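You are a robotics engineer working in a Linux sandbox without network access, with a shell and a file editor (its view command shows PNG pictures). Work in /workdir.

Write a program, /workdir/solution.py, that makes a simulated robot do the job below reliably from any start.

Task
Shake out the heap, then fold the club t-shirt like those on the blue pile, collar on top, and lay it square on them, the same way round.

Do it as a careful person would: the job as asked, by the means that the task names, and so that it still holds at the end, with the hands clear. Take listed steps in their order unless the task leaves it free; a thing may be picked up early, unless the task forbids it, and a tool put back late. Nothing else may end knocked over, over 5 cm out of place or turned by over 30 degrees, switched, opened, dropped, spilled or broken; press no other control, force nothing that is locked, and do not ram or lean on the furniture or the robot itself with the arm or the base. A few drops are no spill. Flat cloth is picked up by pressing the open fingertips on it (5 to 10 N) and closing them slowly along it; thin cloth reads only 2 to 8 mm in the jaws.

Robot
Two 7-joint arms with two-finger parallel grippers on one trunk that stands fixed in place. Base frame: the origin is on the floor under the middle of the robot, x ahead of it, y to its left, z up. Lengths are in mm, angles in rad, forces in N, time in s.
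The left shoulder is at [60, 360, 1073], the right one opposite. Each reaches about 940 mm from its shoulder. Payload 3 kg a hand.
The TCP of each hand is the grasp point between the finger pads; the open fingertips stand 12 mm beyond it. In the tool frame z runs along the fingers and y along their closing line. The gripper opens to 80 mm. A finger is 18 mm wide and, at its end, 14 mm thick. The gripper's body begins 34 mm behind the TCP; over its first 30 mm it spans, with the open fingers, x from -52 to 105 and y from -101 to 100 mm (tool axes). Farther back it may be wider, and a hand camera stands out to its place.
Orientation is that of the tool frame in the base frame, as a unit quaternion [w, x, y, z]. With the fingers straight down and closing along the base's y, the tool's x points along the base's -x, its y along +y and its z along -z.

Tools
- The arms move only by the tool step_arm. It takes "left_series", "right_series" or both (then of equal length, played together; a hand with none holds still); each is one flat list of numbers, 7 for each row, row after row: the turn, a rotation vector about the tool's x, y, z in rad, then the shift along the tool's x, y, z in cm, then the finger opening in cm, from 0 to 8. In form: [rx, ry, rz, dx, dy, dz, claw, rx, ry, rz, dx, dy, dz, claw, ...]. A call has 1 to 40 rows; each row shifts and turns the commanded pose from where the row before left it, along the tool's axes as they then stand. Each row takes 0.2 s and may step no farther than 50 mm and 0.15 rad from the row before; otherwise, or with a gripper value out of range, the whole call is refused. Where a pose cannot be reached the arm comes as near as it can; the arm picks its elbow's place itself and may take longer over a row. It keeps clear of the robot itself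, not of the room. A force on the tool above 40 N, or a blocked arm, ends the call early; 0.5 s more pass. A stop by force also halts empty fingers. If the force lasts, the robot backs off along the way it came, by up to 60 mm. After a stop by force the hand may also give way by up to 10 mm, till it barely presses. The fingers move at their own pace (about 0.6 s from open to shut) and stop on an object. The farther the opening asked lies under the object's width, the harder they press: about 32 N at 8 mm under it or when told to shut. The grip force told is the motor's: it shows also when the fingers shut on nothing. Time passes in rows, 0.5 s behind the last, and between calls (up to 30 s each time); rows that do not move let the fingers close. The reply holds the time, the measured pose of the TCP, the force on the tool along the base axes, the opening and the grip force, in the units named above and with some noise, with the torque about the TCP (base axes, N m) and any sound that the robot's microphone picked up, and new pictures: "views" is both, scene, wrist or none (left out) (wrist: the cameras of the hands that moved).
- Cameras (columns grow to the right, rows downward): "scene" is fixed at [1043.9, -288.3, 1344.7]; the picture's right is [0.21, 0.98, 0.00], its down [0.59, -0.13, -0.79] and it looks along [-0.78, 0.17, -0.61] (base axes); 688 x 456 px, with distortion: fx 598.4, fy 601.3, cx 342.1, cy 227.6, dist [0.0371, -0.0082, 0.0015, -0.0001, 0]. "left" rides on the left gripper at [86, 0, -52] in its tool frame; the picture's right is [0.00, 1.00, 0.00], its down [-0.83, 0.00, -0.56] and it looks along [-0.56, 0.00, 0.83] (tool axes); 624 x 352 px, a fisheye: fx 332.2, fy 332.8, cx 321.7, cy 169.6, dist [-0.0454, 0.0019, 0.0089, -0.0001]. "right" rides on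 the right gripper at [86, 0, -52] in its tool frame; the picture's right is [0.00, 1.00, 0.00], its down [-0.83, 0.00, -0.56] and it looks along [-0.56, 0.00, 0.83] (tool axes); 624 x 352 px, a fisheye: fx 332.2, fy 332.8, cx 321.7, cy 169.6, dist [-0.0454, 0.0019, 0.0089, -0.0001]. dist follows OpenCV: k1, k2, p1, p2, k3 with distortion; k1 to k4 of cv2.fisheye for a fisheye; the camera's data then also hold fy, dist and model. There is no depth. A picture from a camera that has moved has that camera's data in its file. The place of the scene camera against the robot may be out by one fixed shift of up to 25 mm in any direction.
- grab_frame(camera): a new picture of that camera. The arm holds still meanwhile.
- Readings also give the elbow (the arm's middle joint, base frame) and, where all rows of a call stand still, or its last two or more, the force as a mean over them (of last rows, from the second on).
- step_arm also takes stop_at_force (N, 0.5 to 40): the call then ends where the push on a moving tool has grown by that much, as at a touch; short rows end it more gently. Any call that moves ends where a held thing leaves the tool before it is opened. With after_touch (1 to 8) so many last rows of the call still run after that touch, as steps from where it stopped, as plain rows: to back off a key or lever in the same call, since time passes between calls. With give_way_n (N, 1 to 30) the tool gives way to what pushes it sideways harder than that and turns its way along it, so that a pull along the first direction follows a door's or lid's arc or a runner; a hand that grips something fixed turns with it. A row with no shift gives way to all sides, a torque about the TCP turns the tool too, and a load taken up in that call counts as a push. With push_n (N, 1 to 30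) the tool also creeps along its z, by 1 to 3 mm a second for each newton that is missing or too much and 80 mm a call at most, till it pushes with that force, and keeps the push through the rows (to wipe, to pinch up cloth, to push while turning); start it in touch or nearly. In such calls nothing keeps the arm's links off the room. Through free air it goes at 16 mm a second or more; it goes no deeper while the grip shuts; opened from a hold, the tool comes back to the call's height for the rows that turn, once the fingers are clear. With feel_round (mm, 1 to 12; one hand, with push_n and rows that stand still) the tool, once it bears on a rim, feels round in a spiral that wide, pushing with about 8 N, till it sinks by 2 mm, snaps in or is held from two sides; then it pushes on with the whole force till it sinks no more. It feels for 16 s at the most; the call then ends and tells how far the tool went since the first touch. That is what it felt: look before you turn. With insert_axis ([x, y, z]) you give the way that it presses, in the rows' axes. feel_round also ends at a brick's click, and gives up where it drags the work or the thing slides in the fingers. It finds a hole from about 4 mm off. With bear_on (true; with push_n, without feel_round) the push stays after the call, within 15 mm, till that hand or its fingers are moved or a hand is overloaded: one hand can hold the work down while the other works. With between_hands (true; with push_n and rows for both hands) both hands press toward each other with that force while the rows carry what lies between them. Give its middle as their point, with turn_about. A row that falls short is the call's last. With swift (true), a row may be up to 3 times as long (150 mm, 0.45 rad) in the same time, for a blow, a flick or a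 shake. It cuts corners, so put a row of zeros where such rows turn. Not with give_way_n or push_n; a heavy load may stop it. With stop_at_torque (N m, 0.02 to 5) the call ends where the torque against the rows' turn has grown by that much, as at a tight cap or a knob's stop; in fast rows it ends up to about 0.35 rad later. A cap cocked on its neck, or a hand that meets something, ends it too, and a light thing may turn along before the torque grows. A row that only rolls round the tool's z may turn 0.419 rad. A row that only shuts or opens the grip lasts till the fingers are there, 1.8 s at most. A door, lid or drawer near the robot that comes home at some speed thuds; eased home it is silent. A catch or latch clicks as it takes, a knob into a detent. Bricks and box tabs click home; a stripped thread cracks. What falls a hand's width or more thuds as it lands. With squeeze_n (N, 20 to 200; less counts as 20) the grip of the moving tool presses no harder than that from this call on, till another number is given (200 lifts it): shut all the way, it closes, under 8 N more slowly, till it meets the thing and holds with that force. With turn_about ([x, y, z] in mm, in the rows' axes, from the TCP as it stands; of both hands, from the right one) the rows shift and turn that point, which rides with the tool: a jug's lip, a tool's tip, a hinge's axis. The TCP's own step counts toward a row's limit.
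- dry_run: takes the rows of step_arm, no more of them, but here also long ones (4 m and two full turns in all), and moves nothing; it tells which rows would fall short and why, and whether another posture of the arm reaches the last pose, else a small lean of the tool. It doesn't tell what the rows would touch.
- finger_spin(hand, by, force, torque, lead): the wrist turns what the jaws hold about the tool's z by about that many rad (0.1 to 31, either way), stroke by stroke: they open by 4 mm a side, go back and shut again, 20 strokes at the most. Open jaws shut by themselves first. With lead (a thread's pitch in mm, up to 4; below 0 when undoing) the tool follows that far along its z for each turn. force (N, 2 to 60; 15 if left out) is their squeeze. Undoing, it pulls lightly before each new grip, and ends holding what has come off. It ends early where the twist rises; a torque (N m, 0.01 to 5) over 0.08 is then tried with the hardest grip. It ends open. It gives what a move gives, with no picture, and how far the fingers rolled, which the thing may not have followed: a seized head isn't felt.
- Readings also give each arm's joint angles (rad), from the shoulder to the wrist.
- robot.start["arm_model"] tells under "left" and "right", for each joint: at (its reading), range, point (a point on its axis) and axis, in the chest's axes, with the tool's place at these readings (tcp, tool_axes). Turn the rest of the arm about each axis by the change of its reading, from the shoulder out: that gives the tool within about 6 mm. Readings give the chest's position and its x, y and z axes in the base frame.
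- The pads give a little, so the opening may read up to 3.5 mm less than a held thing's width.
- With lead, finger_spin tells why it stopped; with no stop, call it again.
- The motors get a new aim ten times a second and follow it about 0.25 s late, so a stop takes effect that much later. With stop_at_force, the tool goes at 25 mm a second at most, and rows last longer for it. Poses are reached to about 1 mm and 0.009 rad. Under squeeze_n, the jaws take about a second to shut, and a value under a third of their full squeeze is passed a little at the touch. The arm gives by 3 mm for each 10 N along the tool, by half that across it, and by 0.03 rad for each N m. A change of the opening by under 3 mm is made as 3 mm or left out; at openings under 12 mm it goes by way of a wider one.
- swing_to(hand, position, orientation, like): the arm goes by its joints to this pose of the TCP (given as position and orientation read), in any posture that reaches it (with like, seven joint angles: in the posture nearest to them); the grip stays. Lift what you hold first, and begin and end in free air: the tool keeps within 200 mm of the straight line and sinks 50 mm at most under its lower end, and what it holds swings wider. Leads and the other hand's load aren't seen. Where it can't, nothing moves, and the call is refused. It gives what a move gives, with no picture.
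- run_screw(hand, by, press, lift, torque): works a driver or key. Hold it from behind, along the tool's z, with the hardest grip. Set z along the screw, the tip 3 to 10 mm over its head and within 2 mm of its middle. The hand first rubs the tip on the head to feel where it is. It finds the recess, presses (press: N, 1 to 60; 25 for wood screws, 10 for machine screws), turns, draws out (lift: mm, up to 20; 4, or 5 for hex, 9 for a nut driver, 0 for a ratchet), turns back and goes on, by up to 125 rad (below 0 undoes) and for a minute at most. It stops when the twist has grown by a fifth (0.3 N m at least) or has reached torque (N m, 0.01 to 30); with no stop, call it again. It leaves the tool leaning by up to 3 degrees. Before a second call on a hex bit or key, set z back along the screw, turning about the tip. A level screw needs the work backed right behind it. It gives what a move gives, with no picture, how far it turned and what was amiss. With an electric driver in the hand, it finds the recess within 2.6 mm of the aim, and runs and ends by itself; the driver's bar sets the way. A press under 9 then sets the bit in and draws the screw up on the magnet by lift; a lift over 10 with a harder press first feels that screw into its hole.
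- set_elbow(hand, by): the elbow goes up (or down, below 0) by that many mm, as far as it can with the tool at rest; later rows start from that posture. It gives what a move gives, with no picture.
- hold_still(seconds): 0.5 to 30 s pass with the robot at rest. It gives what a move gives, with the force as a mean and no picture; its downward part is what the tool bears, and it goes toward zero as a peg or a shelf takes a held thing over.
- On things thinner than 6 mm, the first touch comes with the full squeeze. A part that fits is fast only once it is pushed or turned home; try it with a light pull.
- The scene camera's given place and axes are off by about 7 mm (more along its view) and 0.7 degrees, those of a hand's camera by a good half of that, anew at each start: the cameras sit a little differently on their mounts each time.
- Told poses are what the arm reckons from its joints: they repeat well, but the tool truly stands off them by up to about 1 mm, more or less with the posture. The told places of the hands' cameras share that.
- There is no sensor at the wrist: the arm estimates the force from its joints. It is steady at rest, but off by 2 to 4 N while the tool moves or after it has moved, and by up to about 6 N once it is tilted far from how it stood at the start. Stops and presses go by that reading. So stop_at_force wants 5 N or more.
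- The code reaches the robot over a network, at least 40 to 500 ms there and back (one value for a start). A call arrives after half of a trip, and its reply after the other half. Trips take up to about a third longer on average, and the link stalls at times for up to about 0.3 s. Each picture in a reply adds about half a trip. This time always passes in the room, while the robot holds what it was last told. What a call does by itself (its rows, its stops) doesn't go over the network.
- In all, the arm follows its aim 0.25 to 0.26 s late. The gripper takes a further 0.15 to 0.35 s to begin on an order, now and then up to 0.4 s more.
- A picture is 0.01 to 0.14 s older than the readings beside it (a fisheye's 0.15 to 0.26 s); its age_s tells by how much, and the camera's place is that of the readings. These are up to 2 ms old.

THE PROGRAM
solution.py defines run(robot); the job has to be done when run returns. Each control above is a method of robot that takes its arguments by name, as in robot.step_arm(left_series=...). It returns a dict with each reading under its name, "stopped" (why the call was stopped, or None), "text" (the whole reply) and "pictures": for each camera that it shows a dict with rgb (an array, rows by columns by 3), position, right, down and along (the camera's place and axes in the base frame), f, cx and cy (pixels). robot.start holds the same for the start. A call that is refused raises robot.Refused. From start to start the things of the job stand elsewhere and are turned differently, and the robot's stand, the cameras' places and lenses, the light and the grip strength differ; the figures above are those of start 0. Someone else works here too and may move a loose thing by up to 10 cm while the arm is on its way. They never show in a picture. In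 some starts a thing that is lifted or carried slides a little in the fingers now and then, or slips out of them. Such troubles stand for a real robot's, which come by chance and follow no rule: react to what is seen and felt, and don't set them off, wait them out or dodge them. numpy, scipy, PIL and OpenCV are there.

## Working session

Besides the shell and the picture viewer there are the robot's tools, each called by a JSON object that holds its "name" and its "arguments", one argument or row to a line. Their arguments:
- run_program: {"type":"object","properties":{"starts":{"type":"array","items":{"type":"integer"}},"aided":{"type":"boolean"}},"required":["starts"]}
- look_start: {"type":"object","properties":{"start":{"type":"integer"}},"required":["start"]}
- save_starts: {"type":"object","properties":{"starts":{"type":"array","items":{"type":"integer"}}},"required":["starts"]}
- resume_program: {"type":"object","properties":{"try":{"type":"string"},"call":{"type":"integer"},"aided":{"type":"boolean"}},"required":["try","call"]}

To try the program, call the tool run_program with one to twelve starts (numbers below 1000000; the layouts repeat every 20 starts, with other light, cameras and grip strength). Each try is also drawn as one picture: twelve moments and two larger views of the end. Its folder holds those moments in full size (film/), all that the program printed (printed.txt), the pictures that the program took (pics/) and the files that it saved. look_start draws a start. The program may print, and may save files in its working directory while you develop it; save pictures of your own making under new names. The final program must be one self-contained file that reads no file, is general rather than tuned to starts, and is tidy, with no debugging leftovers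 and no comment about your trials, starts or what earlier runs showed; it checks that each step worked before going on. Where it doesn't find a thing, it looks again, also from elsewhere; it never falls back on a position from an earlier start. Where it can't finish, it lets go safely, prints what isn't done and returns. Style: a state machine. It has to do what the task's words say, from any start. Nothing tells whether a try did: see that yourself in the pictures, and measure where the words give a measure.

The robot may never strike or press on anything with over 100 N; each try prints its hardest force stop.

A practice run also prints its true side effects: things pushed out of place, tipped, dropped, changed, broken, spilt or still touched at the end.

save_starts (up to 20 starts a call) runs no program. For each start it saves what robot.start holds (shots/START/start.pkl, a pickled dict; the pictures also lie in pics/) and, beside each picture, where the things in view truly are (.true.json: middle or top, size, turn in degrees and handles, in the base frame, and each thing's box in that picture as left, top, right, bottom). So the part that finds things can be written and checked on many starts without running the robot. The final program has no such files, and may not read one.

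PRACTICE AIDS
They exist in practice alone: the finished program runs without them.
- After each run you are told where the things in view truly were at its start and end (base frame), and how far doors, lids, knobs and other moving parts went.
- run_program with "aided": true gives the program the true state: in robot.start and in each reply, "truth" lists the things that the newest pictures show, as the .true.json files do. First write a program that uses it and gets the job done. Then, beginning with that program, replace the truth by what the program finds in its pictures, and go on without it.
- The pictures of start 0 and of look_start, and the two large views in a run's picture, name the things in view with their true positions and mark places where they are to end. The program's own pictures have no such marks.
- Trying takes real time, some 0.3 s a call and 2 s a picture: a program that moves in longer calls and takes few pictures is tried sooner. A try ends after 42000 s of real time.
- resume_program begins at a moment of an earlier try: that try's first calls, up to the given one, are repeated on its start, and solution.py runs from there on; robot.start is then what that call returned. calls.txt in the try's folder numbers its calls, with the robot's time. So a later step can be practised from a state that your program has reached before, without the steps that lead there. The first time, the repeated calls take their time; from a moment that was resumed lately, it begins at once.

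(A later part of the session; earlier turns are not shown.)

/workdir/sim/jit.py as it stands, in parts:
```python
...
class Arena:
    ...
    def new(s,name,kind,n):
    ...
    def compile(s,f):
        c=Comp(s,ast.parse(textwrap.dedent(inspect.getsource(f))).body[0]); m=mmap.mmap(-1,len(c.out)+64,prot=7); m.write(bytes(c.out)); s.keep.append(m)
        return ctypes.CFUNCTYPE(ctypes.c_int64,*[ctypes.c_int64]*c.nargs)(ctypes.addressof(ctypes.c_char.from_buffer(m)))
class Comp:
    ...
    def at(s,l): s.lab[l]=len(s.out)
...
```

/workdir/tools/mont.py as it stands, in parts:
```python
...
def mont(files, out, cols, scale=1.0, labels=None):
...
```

View /workdir/view/a.png

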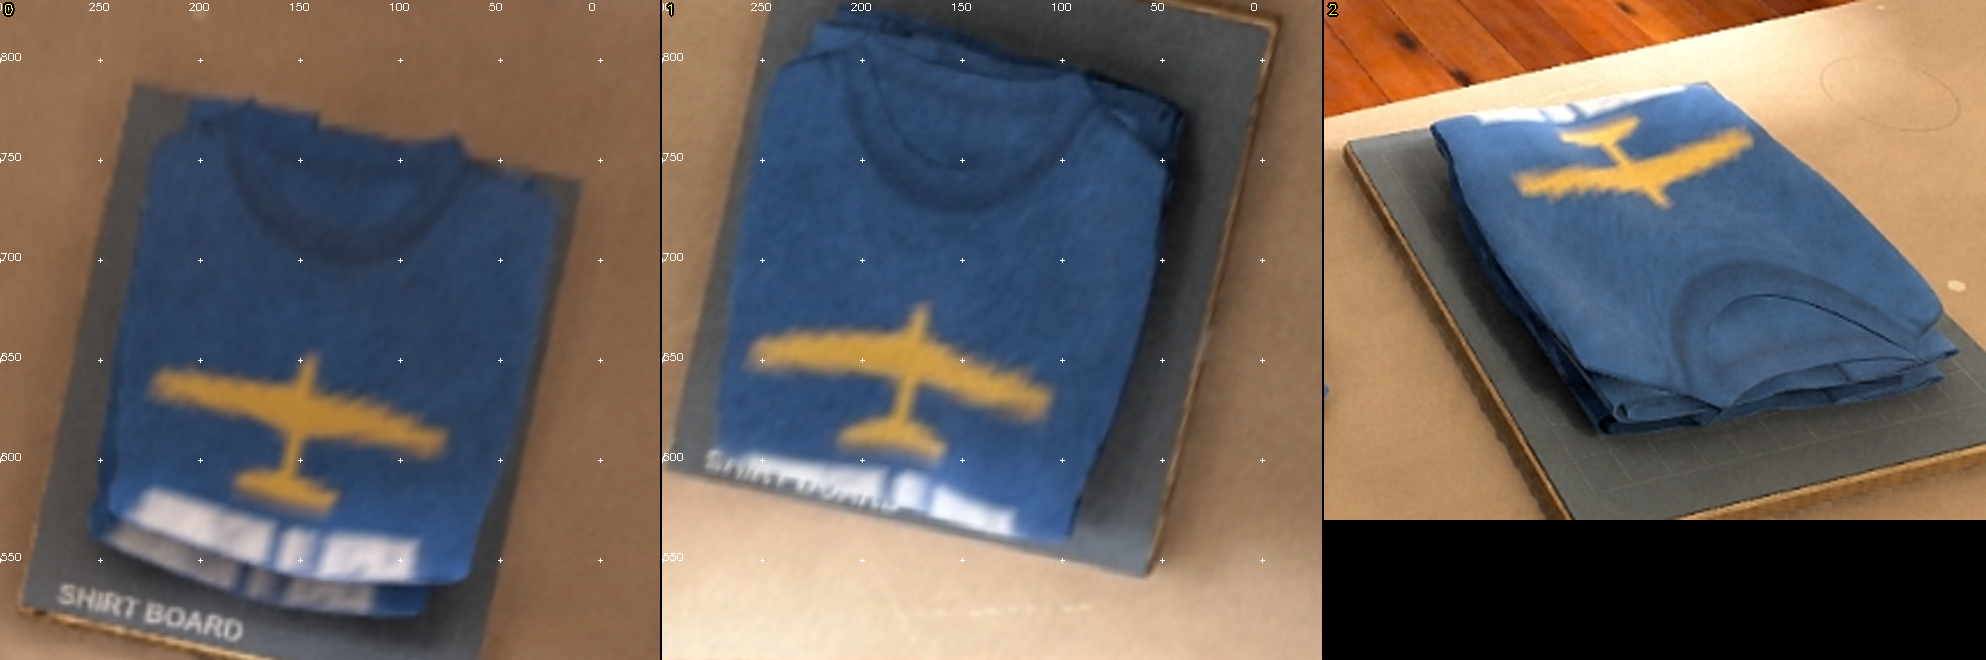

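```bash
cd /workdir/sim && cat > cloth.py <<'E'
import numpy as np, cv2
from scipy.spatial import Delaunay
from jit import Arena
ORG=np.array([600.,0,740])
# half pattern (x across, y from the hem up), mm
PAT=dict(hem=(185,0),pit=(185,300),cuff=(215,272),tip=(280,368),sh=(175,440),neck=(52,482),fd=48,bd=12)
def pattern(h,P=PAT):
    def line(a,b,first=False):
        a,b=np.array(a,float),np.array(b,float); n=max(1,round(np.linalg.norm(b-a)/h)); return [a+(b-a)*k/n for k in range(0 if first else 1,n+1)]
    side=line(P['hem'],P['pit'],True)+line(P['pit'],P['cuff']); cuff=line(P['cuff'],P['tip'])[:-1]; top=line(P['tip'],P['sh'],True)+line(P['sh'],P['neck'])
    m=lambda L:[p*[-1,1] for p in L[::-1]]
    UV=[];PAN=[];TRI=[];TP=[];seam={}
    for pan,depth in((1,P['fd']),(-1,P['bd'])):
        t=np.linspace(0,np.pi,400); c=np.c_[P['neck'][0]*np.cos(t),P['neck'][1]-depth*np.sin(t)]; s=np.r_[0,np.cumsum(np.linalg.norm(np.diff(c,axis=0),axis=1))]
        n=round(s[-1]/h); neck=[c[np.searchsorted(s,s[-1]*k/n)] for k in range(1,n)]
        hem=line((-P['hem'][0],0),P['hem'])[:-1]
        parts=[(side,1),(cuff,0),(top,1),(neck,0),(m(top),1),(m(cuff),0),(m(side),1),(hem,0)]
        B=np.array([p for L,_ in parts for p in L]); S=[f for L,f in parts for _ in L]; poly=B.astype(np.float32)
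        G=np.array([((i+.5*(j%2))*h,j*h*.866) for j in range(60) for i in range(-40,41)])
        G=G[[cv2.pointPolygonTest(poly,(float(a),float(b)),True)>.55*h for a,b in G]]
        Q=np.r_[B,G]
        for it in range(12):
            T=Delaunay(Q).simplices; T=T[[cv2.pointPolygonTest(poly,tuple(map(float,Q[t].mean(0))),True)>.1*h for t in T]]
            if it<11:
                acc=np.zeros_like(Q); cnt=np.zeros(len(Q))
                for a,b in((0,1),(1,2),(2,0),(1,0),(2,1),(0,2)): np.add.at(acc,T[:,a],Q[T[:,b]]); np.add.at(cnt,T[:,a],1)
                Q[len(B):]=(acc/np.maximum(cnt,1)[:,None])[len(B):]
        ids=[]
        for k,p in enumerate(Q):
            key=tuple(np.round(p,2)) if k<len(B) and S[k] else None
            if key in seam: ids.append(seam[key]); continue
            if key: seam[key]=len(UV)
            ids.append(len(UV)); UV.append(p); PAN.append(0 if key else pan)
        T=np.array(ids)[T]; TRI+=list(T if pan>0 else T[:,::-1]); TP+=[pan]*len(T)
    UV,PAN,TRI,TP=map(np.array,(UV,PAN,TRI,TP)); keep=(PAN[TRI]!=0).any(1)|(TP>0)
    return UV,PAN,TRI[keep],TP[keep]
def integrate():
    for i in range(NV):
        p=X[i]; XP[i]=p
        if W[i]>0.0: X[i]=p+(V[i]*DAMP+F[i]*DT)*DT
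        else: X[i]=p+KV[i]
def bend():
    for i in range(NV): F[i]=vec(0.0,0.0,-9810.0)
    for h in range(NH):
        k=h*4; i1=H[k]; i2=H[k+1]; i3=H[k+2]; i4=H[k+3]
        x3=X[i3]; x4=X[i4]; e=x4-x3; a3=X[i1]-x3; a4=a3-e; b3=X[i2]-x3; b4=b3-e
        n1=cross(a3,a4); n2=cross(b4,b3); q1=1.0/max(sq(n1),NMIN); q2=1.0/max(sq(n2),NMIN); l=sqrt(sq(e)+1.0); s=sqrt(q1*q2)
        th=sqrt(max(2.0-2.0*dot(n1,n2)/sqrt((sq(n1)+0.01)*(sq(n2)+0.01)),0.0))
        sn=dot(cross(n1,n2),e)*s/l
        if th<0.3: th=sn
        elif sn<0.0: th=-th
        n1=n1*q1; n2=n2*q2; u1=n1*l; u2=n2*l; u3=(dot(a4,e)*n1+dot(b4,e)*n2)/l; u4=-(u1+u2+u3)
        rate=dot(u1,V[i1])+dot(u2,V[i2])+dot(u3,V[i3])+dot(u4,V[i4])
        f=HK[h]*th-BDAMP*rate/(sq(u1)+sq(u2)+sq(u3)+sq(u4)+0.001)
        F[i1]+=f*u1; F[i2]+=f*u2; F[i3]+=f*u3; F[i4]+=f*u4
        if AIR>0.0:
            n1=n1/sqrt(sq(n1)+1e-12); f=dot(n1,V[i1]); F[i1]-=n1*f*abs(f)*AIR; f=dot(n1,V[i2]); F[i2]-=n1*f*abs(f)*AIR
def stretch():
    for k in range(NE):
        i=E[k+k]; j=E[k+k+1]; a=X[i]; b=X[j]; d=b-a; l=sqrt(sq(d)+1e-6); c=l-EL[k]; wi=W[i]; wj=W[j]
        c=max(c,0.0)+min(c,0.0)*COMP+dot(d,d-XP[j]+XP[i])/l*EDAMP
        d=d*(c/(l*(wi+wj+1e-6))); X[i]=a+d*wi; X[j]=b-d*wj
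def prims(mode):
    if mode==0:
        for t in range(NT): k=t*3; C[t]=(X[T[k]]+X[T[k+1]]+X[T[k+2]])*0.33333
    else:
        for t in range(NE): C[t]=(X[E[t+t]]+X[E[t+t+1]])*0.5
def broad(mode,n):
    lo=X[0]; hi=lo
    for i in range(NV): lo=min(lo,X[i]); hi=max(hi,X[i])
    r=RT
    if mode==1: r=RE
    inv=1.0/r; lo=lo-r*1.01; p=(hi-lo)*inv; nx=floor(x(p))+2; ny=floor(y(p))+2; nc=nx*ny*(floor(z(p))+2); r=r*r
    if nc>990000 or nc<1: return -1
    for c in range(nc+2): CS[c]=0
    for t in range(n):
        p=(C[t]-lo)*inv; c=(floor(z(p))*ny+floor(y(p)))*nx+floor(x(p)); CI[t]=c; CS[c+2]+=1
    for c in range(nc): CS[c+2]+=CS[c+1]
    for t in range(n):
        c=CI[t]; k=CS[c+1]; CS[c+1]=k+1; SI[k]=t; SP[k]=C[t]
    m=0; cnt=NV
    if mode==1: cnt=n
    for i in range(cnt):
        q=X[i]; first=0; a=i
        if mode==1: q=SP[i]; first=i+1; a=SI[i]
        p=(q-lo)*inv; c0=(floor(z(p))*ny+floor(y(p)))*nx+floor(x(p))
        for dz in range(-1,2):
            for dy in range(-1,2):
                c=c0+(dz*ny+dy)*nx
                for k in range(max(CS[c-1],first),CS[c+2]):
                    if sq(SP[k]-q)<r: PL[m]=a*16384+SI[k]; m+=1
        if m>1900000: break
    return m
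def narrow(mode,wide,n,m):
    """wide=1: PL -> candidates; wide=0: candidates -> contacts (appended from m)"""
    tt=TGEO; stamp=IP[0]
    if wide==1: tt=TBROAD
    for k in range(n):
        if wide==1: key=PL[k]
        else: key=CL[k+mode*400000]
        a=key>>14; b=key&16383
        if mode==0:
            i0=a; b=b*3; i1=T[b]; i2=T[b+1]; i3=T[b+2]
            if i0==i1 or i0==i2 or i0==i3: continue
            o=X[i1]; e1=X[i2]-o; e2=X[i3]-o; d=X[i0]-o
        else:
            i0=E[a+a]; i1=E[a+a+1]; i2=E[b+b]; i3=E[b+b+1]
            if i0==i2 or i0==i3 or i1==i2 or i1==i3: continue
            o=X[i0]; e1=o-X[i1]; d=X[i2]; e2=X[i3]-d; d=o-d
        nn=cross(e1,e2); q=sq(nn)
        if q<PARAL: continue
        g=nn/q; s=dot(cross(d,e2),g); t=dot(cross(e1,d),g)
        if mode==0: out=max(max(-s,-t),s+t-1.0)
        else: out=max(abs(s-0.5),abs(t-0.5))-0.5
        if out>0.6: continue
        if mode==0: w0=1.0; w1=s+t-1.0; w2=-s; w3=-t
        else: w0=1.0-s; w1=s; w2=t-1.0; w3=-t
        nn=nn/sqrt(q); dist=dot(nn,d); rv=(V[i0]*w0+V[i1]*w1+V[i2]*w2+V[i3]*w3)*tt
        if wide==1:
            if out<0.2+sqrt(sq(rv))*INVH and abs(dist)<THICK+2.0+abs(dot(rv,nn))*1.2 and m<399000: CL[m+mode*400000]=key; m+=1
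        elif out<0.06 and abs(dist)<THICK+0.8+abs(dot(rv,nn))*1.2 and m<99000:
            sg=1
            if dist<0.0: sg=0
            if mode==1 and a>b: key=b*16384+a
            key=key*2+mode; hs=(((key*40503)>>7)+key*7&524287)*2
            if HT[hs]==key and HT[hs+1]>>1>=stamp-2 and abs(dist)<THICK: sg=HT[hs+1]&1
            HT[hs]=key; HT[hs+1]=stamp*2+sg
            if sg==0: nn=-nn
            q=w0*w0*W[i0]+w1*w1*W[i1]+w2*w2*W[i2]+w3*w3*W[i3]
            if q>0.1:
                b=m*4; KI[b]=i0; KI[b+1]=i1; KI[b+2]=i2; KI[b+3]=i3; KW[m]=vec(w0,w1,w2,w3); KN[m]=nn; KQ[m]=1.0/q; m+=1
    return m
def contacts(n):
    for m in range(n):
        b=m*4; i0=KI[b]; i1=KI[b+1]; i2=KI[b+2]; i3=KI[b+3]; ww=KW[m]; w0=x(ww); w1=y(ww); w2=z(ww); w3=w(ww); nn=KN[m]
        p0=X[i0]; p1=X[i1]; p2=X[i2]; p3=X[i3]; d=(p1-p0)*w1+(p2-p0)*w2+(p3-p0)*w3; c=THICK-dot(d,nn)
        if c>0.0:
            d=(p0-XP[i0])*w0+(p1-XP[i1])*w1+(p2-XP[i2])*w2+(p3-XP[i3])*w3; vn=dot(d,nn); d=d-nn*vn
            c=min(c,max(-vn,0.0)+min(c*0.15,0.1))
            d=(nn*c-d*min(1.0,MUC*c/sqrt(sq(d)+1e-12)))*KQ[m]
            X[i0]=p0+d*w0*W[i0]; X[i1]=p1+d*w1*W[i1]; X[i2]=p2+d*w2*W[i2]; X[i3]=p3+d*w3*W[i3]
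def boxes(n):
    for b in range(n):
        k=b*8; c=BX[k]+BX[k+5]; BX[k]=c; ax=BX[k+1]; ay=BX[k+2]; az=BX[k+3]; hf=BX[k+4]; mv=BX[k+5]; mu=x(BX[k+6]); rr=sq(hf)
        for i in range(NV):
            p=X[i]; d=p-c
            if sq(d)>rr: continue
            l=vec(dot(d,ax),dot(d,ay),dot(d,az)); q=hf-abs(l)
            if z(q)<=0.0 or x(q)<=0.0 or y(q)<=0.0 or W[i]==0.0: continue
            pen=z(q); nn=az; s=z(l)
            if x(q)<pen: pen=x(q); nn=ax; s=x(l)
            if y(q)<pen: pen=y(q); nn=ay; s=y(l)
            if s<0.0: nn=-nn
            d=p-XP[i]-mv; vn=dot(d,nn); d=d-nn*vn; pen=min(pen,max(-vn,0.0)+0.1)
            X[i]=p+nn*pen-d*min(1.0,mu*pen/sqrt(sq(d)+1e-12))
def finish():
    for i in range(NV): V[i]=max(min((X[i]-XP[i])*IDT,4000.0),-4000.0)
def raster(n,wd,ht):
    for t in range(n):
        k=t*3; a=RP[RT3[k]]; b=RP[RT3[k+1]]; c=RP[RT3[k+2]]; lo=min(min(a,b),c); hi=max(max(a,b),c)
        if z(lo)<5.0 or x(lo)<-3000.0: continue
        e1=b-a; e2=c-a; det=x(e1)*y(e2)-y(e1)*x(e2)
        if abs(det)<1e-5: continue
        det=1.0/det
        for j in range(max(floor(y(lo))+1,0),min(floor(y(hi))+1,ht)):
            for i in range(max(floor(x(lo))+1,0),min(floor(x(hi))+1,wd)):
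                dx=i-x(a); dy=j-y(a); s=(dx*y(e2)-dy*x(e2))*det; u=(x(e1)*dy-y(e1)*dx)*det
                if s>=0.0 and u>=0.0 and s+u<=1.0:
                    d=z(a+e1*s+e2*u); k=j*wd+i
                    if d<z(ZB[k]): ZB[k]=vec(s,u,d,flt(t))
class Cloth:
    def __init__(s,h=17.,c=16.,seam=0.3,thick=2.2,mu=0.5,dt=1e-3,damp=1.0,air=0.0,comp=0.15,pat=PAT,ee=True):
        s.UV,s.PAN,s.T,s.TP=UV,PAN,T,TP=pattern(h,pat); s.pat=pat; s.dt=dt; s.ee=ee; s.thick=thick; nv=len(UV); A=s.A=Arena(); ed={}
        for t,p in zip(T,TP):
            for k in range(3): ed.setdefault((min(t[k],t[k-1]),max(t[k],t[k-1])),[]).append((t[k-1],t[k],t[k-2],p))
        E=np.array(list(ed)); E=E[np.random.default_rng(0).permutation(len(E))]; s.E=E; H=[];HK=[]
        area=lambda a,b,c:abs((UV[b]-UV[a])[0]*(UV[c]-UV[a])[1]-(UV[b]-UV[a])[1]*(UV[c]-UV[a])[0])/2
        av=sum(area(*t) for t in T)/nv
        for L in ed.values():
            if len(L)==2:
                (a,b,w1,p1),(_,_,w2,p2)=L; H.append((w1,w2,a,b)); HK.append(9810*c**3/av*np.sum((UV[a]-UV[b])**2)/(area(a,b,w1)+area(a,b,w2))*(1 if p1==p2 else seam))
        o=np.random.default_rng(0).permutation(len(H)); H=np.array(H)[o]; HK=np.array(HK)[o]
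        for n in 'X XP V F KV'.split(): A.new(n,'v',nv)
        A.new('W','f',np.ones(nv)); A.new('H','i',H); A.new('HK','f',HK); A.new('E','i',E); s.EL=np.linalg.norm(UV[E[:,0]]-UV[E[:,1]],axis=1); A.new('EL','f',s.EL); A.new('T','i',T)
        for n,k,m in [('C','v',16384),('SP','v',16384),('CI','i',16384),('SI','i',16384),('CS','i',1000000),('PL','i',2000000),('CL','i',800000),('HT','i',1048576),('IP','i',8),('KI','i',400000),('KW','v',100000),('KN','v',100000),('KQ','f',100000),('BX','v',256),('RP','v',60000),('RT3','i',300000),('ZB','v',1400000)]: A.new(n,k,m)
        A.K.update(NV=nv,NH=len(H),NE=len(E),NT=len(T),DT=dt,IDT=1/dt,DAMP=1-damp*dt,NMIN=(h*h*.4)**2,BDAMP=40.0,AIR=float(air),COMP=comp,EDAMP=0.05,RT=h*.62+4,RE=h*1.1,TGEO=4*dt,TBROAD=12*dt,PARAL=(h*h*.12)**2,INVH=1/h,THICK=thick,MUC=mu)
        for f in(integrate,bend,stretch,prims,broad,narrow,contacts,boxes,finish,raster): setattr(s,f.__name__,A.compile(f))
        s.nb=0; s.key={k+sg:int(np.argmin(np.linalg.norm(UV-np.array(pat[k])*[m,1],axis=1))) for k in('hem','pit','cuff','tip','sh','neck') for sg,m in(('+',1),('-',-1))}
    @property
    def X(s): return s.A.X[:,:3]+ORG
    def set(s,X): s.A.X[:,:3]=X-ORG; s.A.V[:]=0; s.A.HT[:]=0
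    def flat(s,centre,heading,face_up,z=742.5):
        """heading: direction hem -> collar, degrees"""
        a=np.radians(heading); u=np.array([np.cos(a),np.sin(a),0]); r=np.array([u[1],-u[0],0]); f=1 if face_up else -1
        s.set(np.r_[centre[:2],z]+np.outer(s.UV[:,0]*f,r)+np.outer(s.UV[:,1]-s.pat['neck'][1]/2,u)+np.outer(s.PAN*f*1.2,[0,0,1]))
    def set_boxes(s,B):
        """(centre at the block's start, axes (columns), half, shift in the block, mu)"""
        s.nb=len(B)
        for b,(c,R,hf,mv,mu) in enumerate(B):
            k=s.A.BX[8*b:8*b+8]; k[0,:3]=c-ORG; k[1:4,:3]=R.T; k[4,:3]=hf; k[5,:3]=np.asarray(mv)/12; k[6,0]=mu
    def block(s):
        """twelve steps"""
        s.prims(0); m=s.broad(0,len(s.T)); assert m>=0,'cloth blew up'; nt=s.narrow(0,1,m,0); ne=0
        if s.ee: s.prims(1); ne=s.narrow(1,1,s.broad(1,len(s.E)),0)
        for g in range(3):
            s.A.IP[0]+=1; n=s.narrow(1,0,ne,s.narrow(0,0,nt,0))
            for k in range(4):
                if k%2==0: s.bend()
                s.integrate(); s.stretch(); s.stretch(); s.contacts(n); s.boxes(s.nb); s.finish()
        s.stat=(nt,ne,n)
TABLE=(np.array([815.,105,690]),np.eye(3),np.array([386.,626,51.1]),np.zeros(3),0.5)
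FLOOR=(np.array([600.,0,-100]),np.eye(3),np.array([1500.,1500,101]),np.zeros(3),0.5)
def quick(c,view,size=400,scale=.5,centre=None):
    X=c.X; m=X.mean(0) if centre is None else centre; R={'top':[[0,-1,0],[-1,0,0],[0,0,-1]],'x':[[0,-1,0],[0,0,-1],[1,0,0]],'y':[[-1,0,0],[0,0,-1],[0,-1,0]]}[view]
    P=(X-m)@np.array(R,float).T; A=c.A; A.RP[:len(P),:3]=P*[scale,scale,1]+[size/2,size/2,3000]; A.RT3[:c.T.size]=c.T.ravel(); Z=A.ZB[:size*size]; Z[:]=[0,0,1e9,-1]; c.raster(len(c.T),size,size)
    t=Z[:,3].astype(int); n=np.cross(P[c.T[:,1]]-P[c.T[:,0]],P[c.T[:,2]]-P[c.T[:,0]]); n/=np.linalg.norm(n,axis=1)[:,None]+1e-9
    col=np.where((c.TP>0)[:,None],[230,150,70],[150,190,90]); col=np.where((n[:,2]>0)[:,None],col*[.4,.4,2.5],col); sh=.35+.65*abs(n@[.3,.3,.9])
    return np.where((t>=0)[:,None],np.clip(col*sh[:,None],0,255)[t],235).astype(np.uint8).reshape(size,size,3)
if __name__=='__main__':
    import time,sys; sys.path.insert(0,'../tools'); from mont import mont
    ims=[]
    for cb in (12.,20.):
        c=Cloth(c=cb); print(len(c.UV),len(c.E),len(c.T)); c.flat(np.array([700,0]),0,True); c.set_boxes([TABLE]); A=c.A
        for i in range(20): c.block()
        ims.append(quick(c,'top')); g=np.linalg.norm(c.UV-[45,440],axis=1)<14; A.W[g]=0; t=time.time()
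        for i in range(350):
            A.KV[g,:3]=[0,0,.3*(i<180)]; c.block()
        print('lift',(time.time()-t)/4.2,c.stat,'hang',np.ptp(c.X[:,2]),abs(A.V).max()); ims+=[quick(c,'x'),quick(c,'y')]; t=time.time()
        for i in range(250):
            A.KV[g,:3]=[0,0,-.2]; c.block()
        A.W[:]=1
        for i in range(100): c.block()
        print('heap',(time.time()-t)/4.2,c.stat,c.X[:,2].max()-740,abs(A.V).max()); ims+=[quick(c,'top'),quick(c,'x')]
    mont(ims,'../view/a.png',5)
E
python3 cloth.py
```

```text
1507 4439 2930
lift 0.9766015552339099 (2158, 4904, 2219) hang 486.7332763671875 138.47733
heap 0.8592003867739723 (2271, 5467, 1918) 78.89913177490234 56.943893
1507 4439 2930
lift 0.6104858148665655 (3041, 6495, 2837) hang 489.29161071777344 125.701904
heap 0.8481325989677793 (4577, 10446, 5281) 78.62467193603516 116.111755
```

View /workdir/view/a.png

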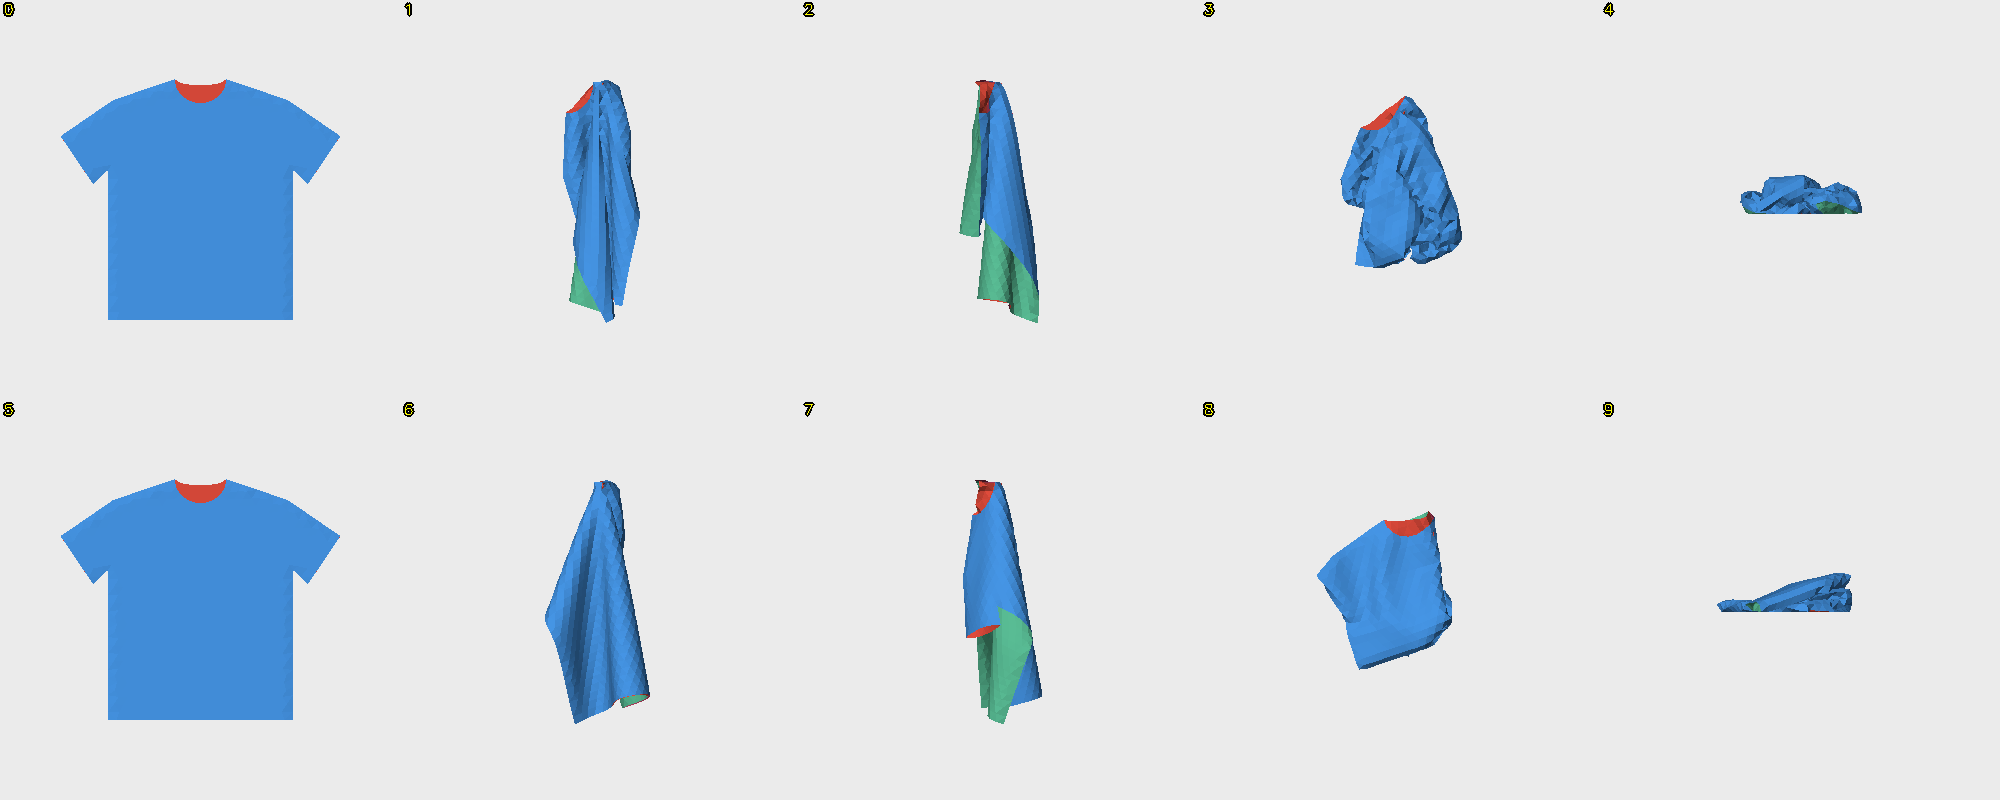

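```bash
cd /workdir/sim && sed -i 's/                if k%2==0: s.bend()/                s.bend()/' cloth.py && python3 - <<'E'
import time,sys; sys.path.insert(0,'../tools'); from mont import mont
from cloth import *
ims=[]
for cb,comp in ((14.,.02),(20.,.02),(20.,.15)):
    c=Cloth(c=cb,comp=comp,seam=1.); c.flat(np.array([700,0]),0,True); c.set_boxes([TABLE]); A=c.A
    for i in range(20): c.block()
    g=np.linalg.norm(c.UV-[0,250],axis=1)<14; A.W[g]=0; t=time.time()
    for i in range(300):
        A.KV[g,:3]=[0,0,.3*(i<130)]; c.block()
    print('lift',(time.time()-t)/3.6,c.stat,'hang',np.ptp(c.X[:,2]),abs(A.V).max()); ims+=[quick(c,'x',300,.7),quick(c,'y',300,.7)]; t=time.time()
    for i in range(150):
        A.KV[g,:3]=[0,0,-.2]; c.block()
    A.W[:]=1
    for i in range(100): c.block()
    l=np.linalg.norm(c.X[c.E[:,0]]-c.X[c.E[:,1]],axis=1)/c.EL
    print('heap',(time.time()-t)/3,c.stat,c.X[:,2].max()-740,abs(A.V).max(),np.percentile(l,[0,1,50,99,100])); ims+=[quick(c,'top',300,.9),quick(c,'x',300,.9)]
mont(ims,'../view/a.png',4)
E
```

```text
lift 1.299933393796285 (3119, 7084, 3482) hang 303.9957275390625 24.20044
heap 1.7504975001017253 (6511, 15545, 8443) 57.64009094238281 378.1338 [0.28146087 0.59339814 0.96951275 1.01159171 1.02753399]
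lift 1.1244618892669678 (2654, 6249, 3026) hang 297.4191131591797 38.734436
heap 0.9921940167744955 (4506, 11306, 7208) 48.17185592651367 45.646667 [0.2172225  0.59770374 0.97641095 1.00813303 1.02404677]
lift 0.7322857115003798 (2599, 5873, 2741) hang 302.3748474121094 29.659271
heap 0.8106644153594971 (3026, 6908, 3245) 148.9293975830078 6.706238 [0.67488677 0.88286749 0.99233786 1.0168071  1.02976575]
```

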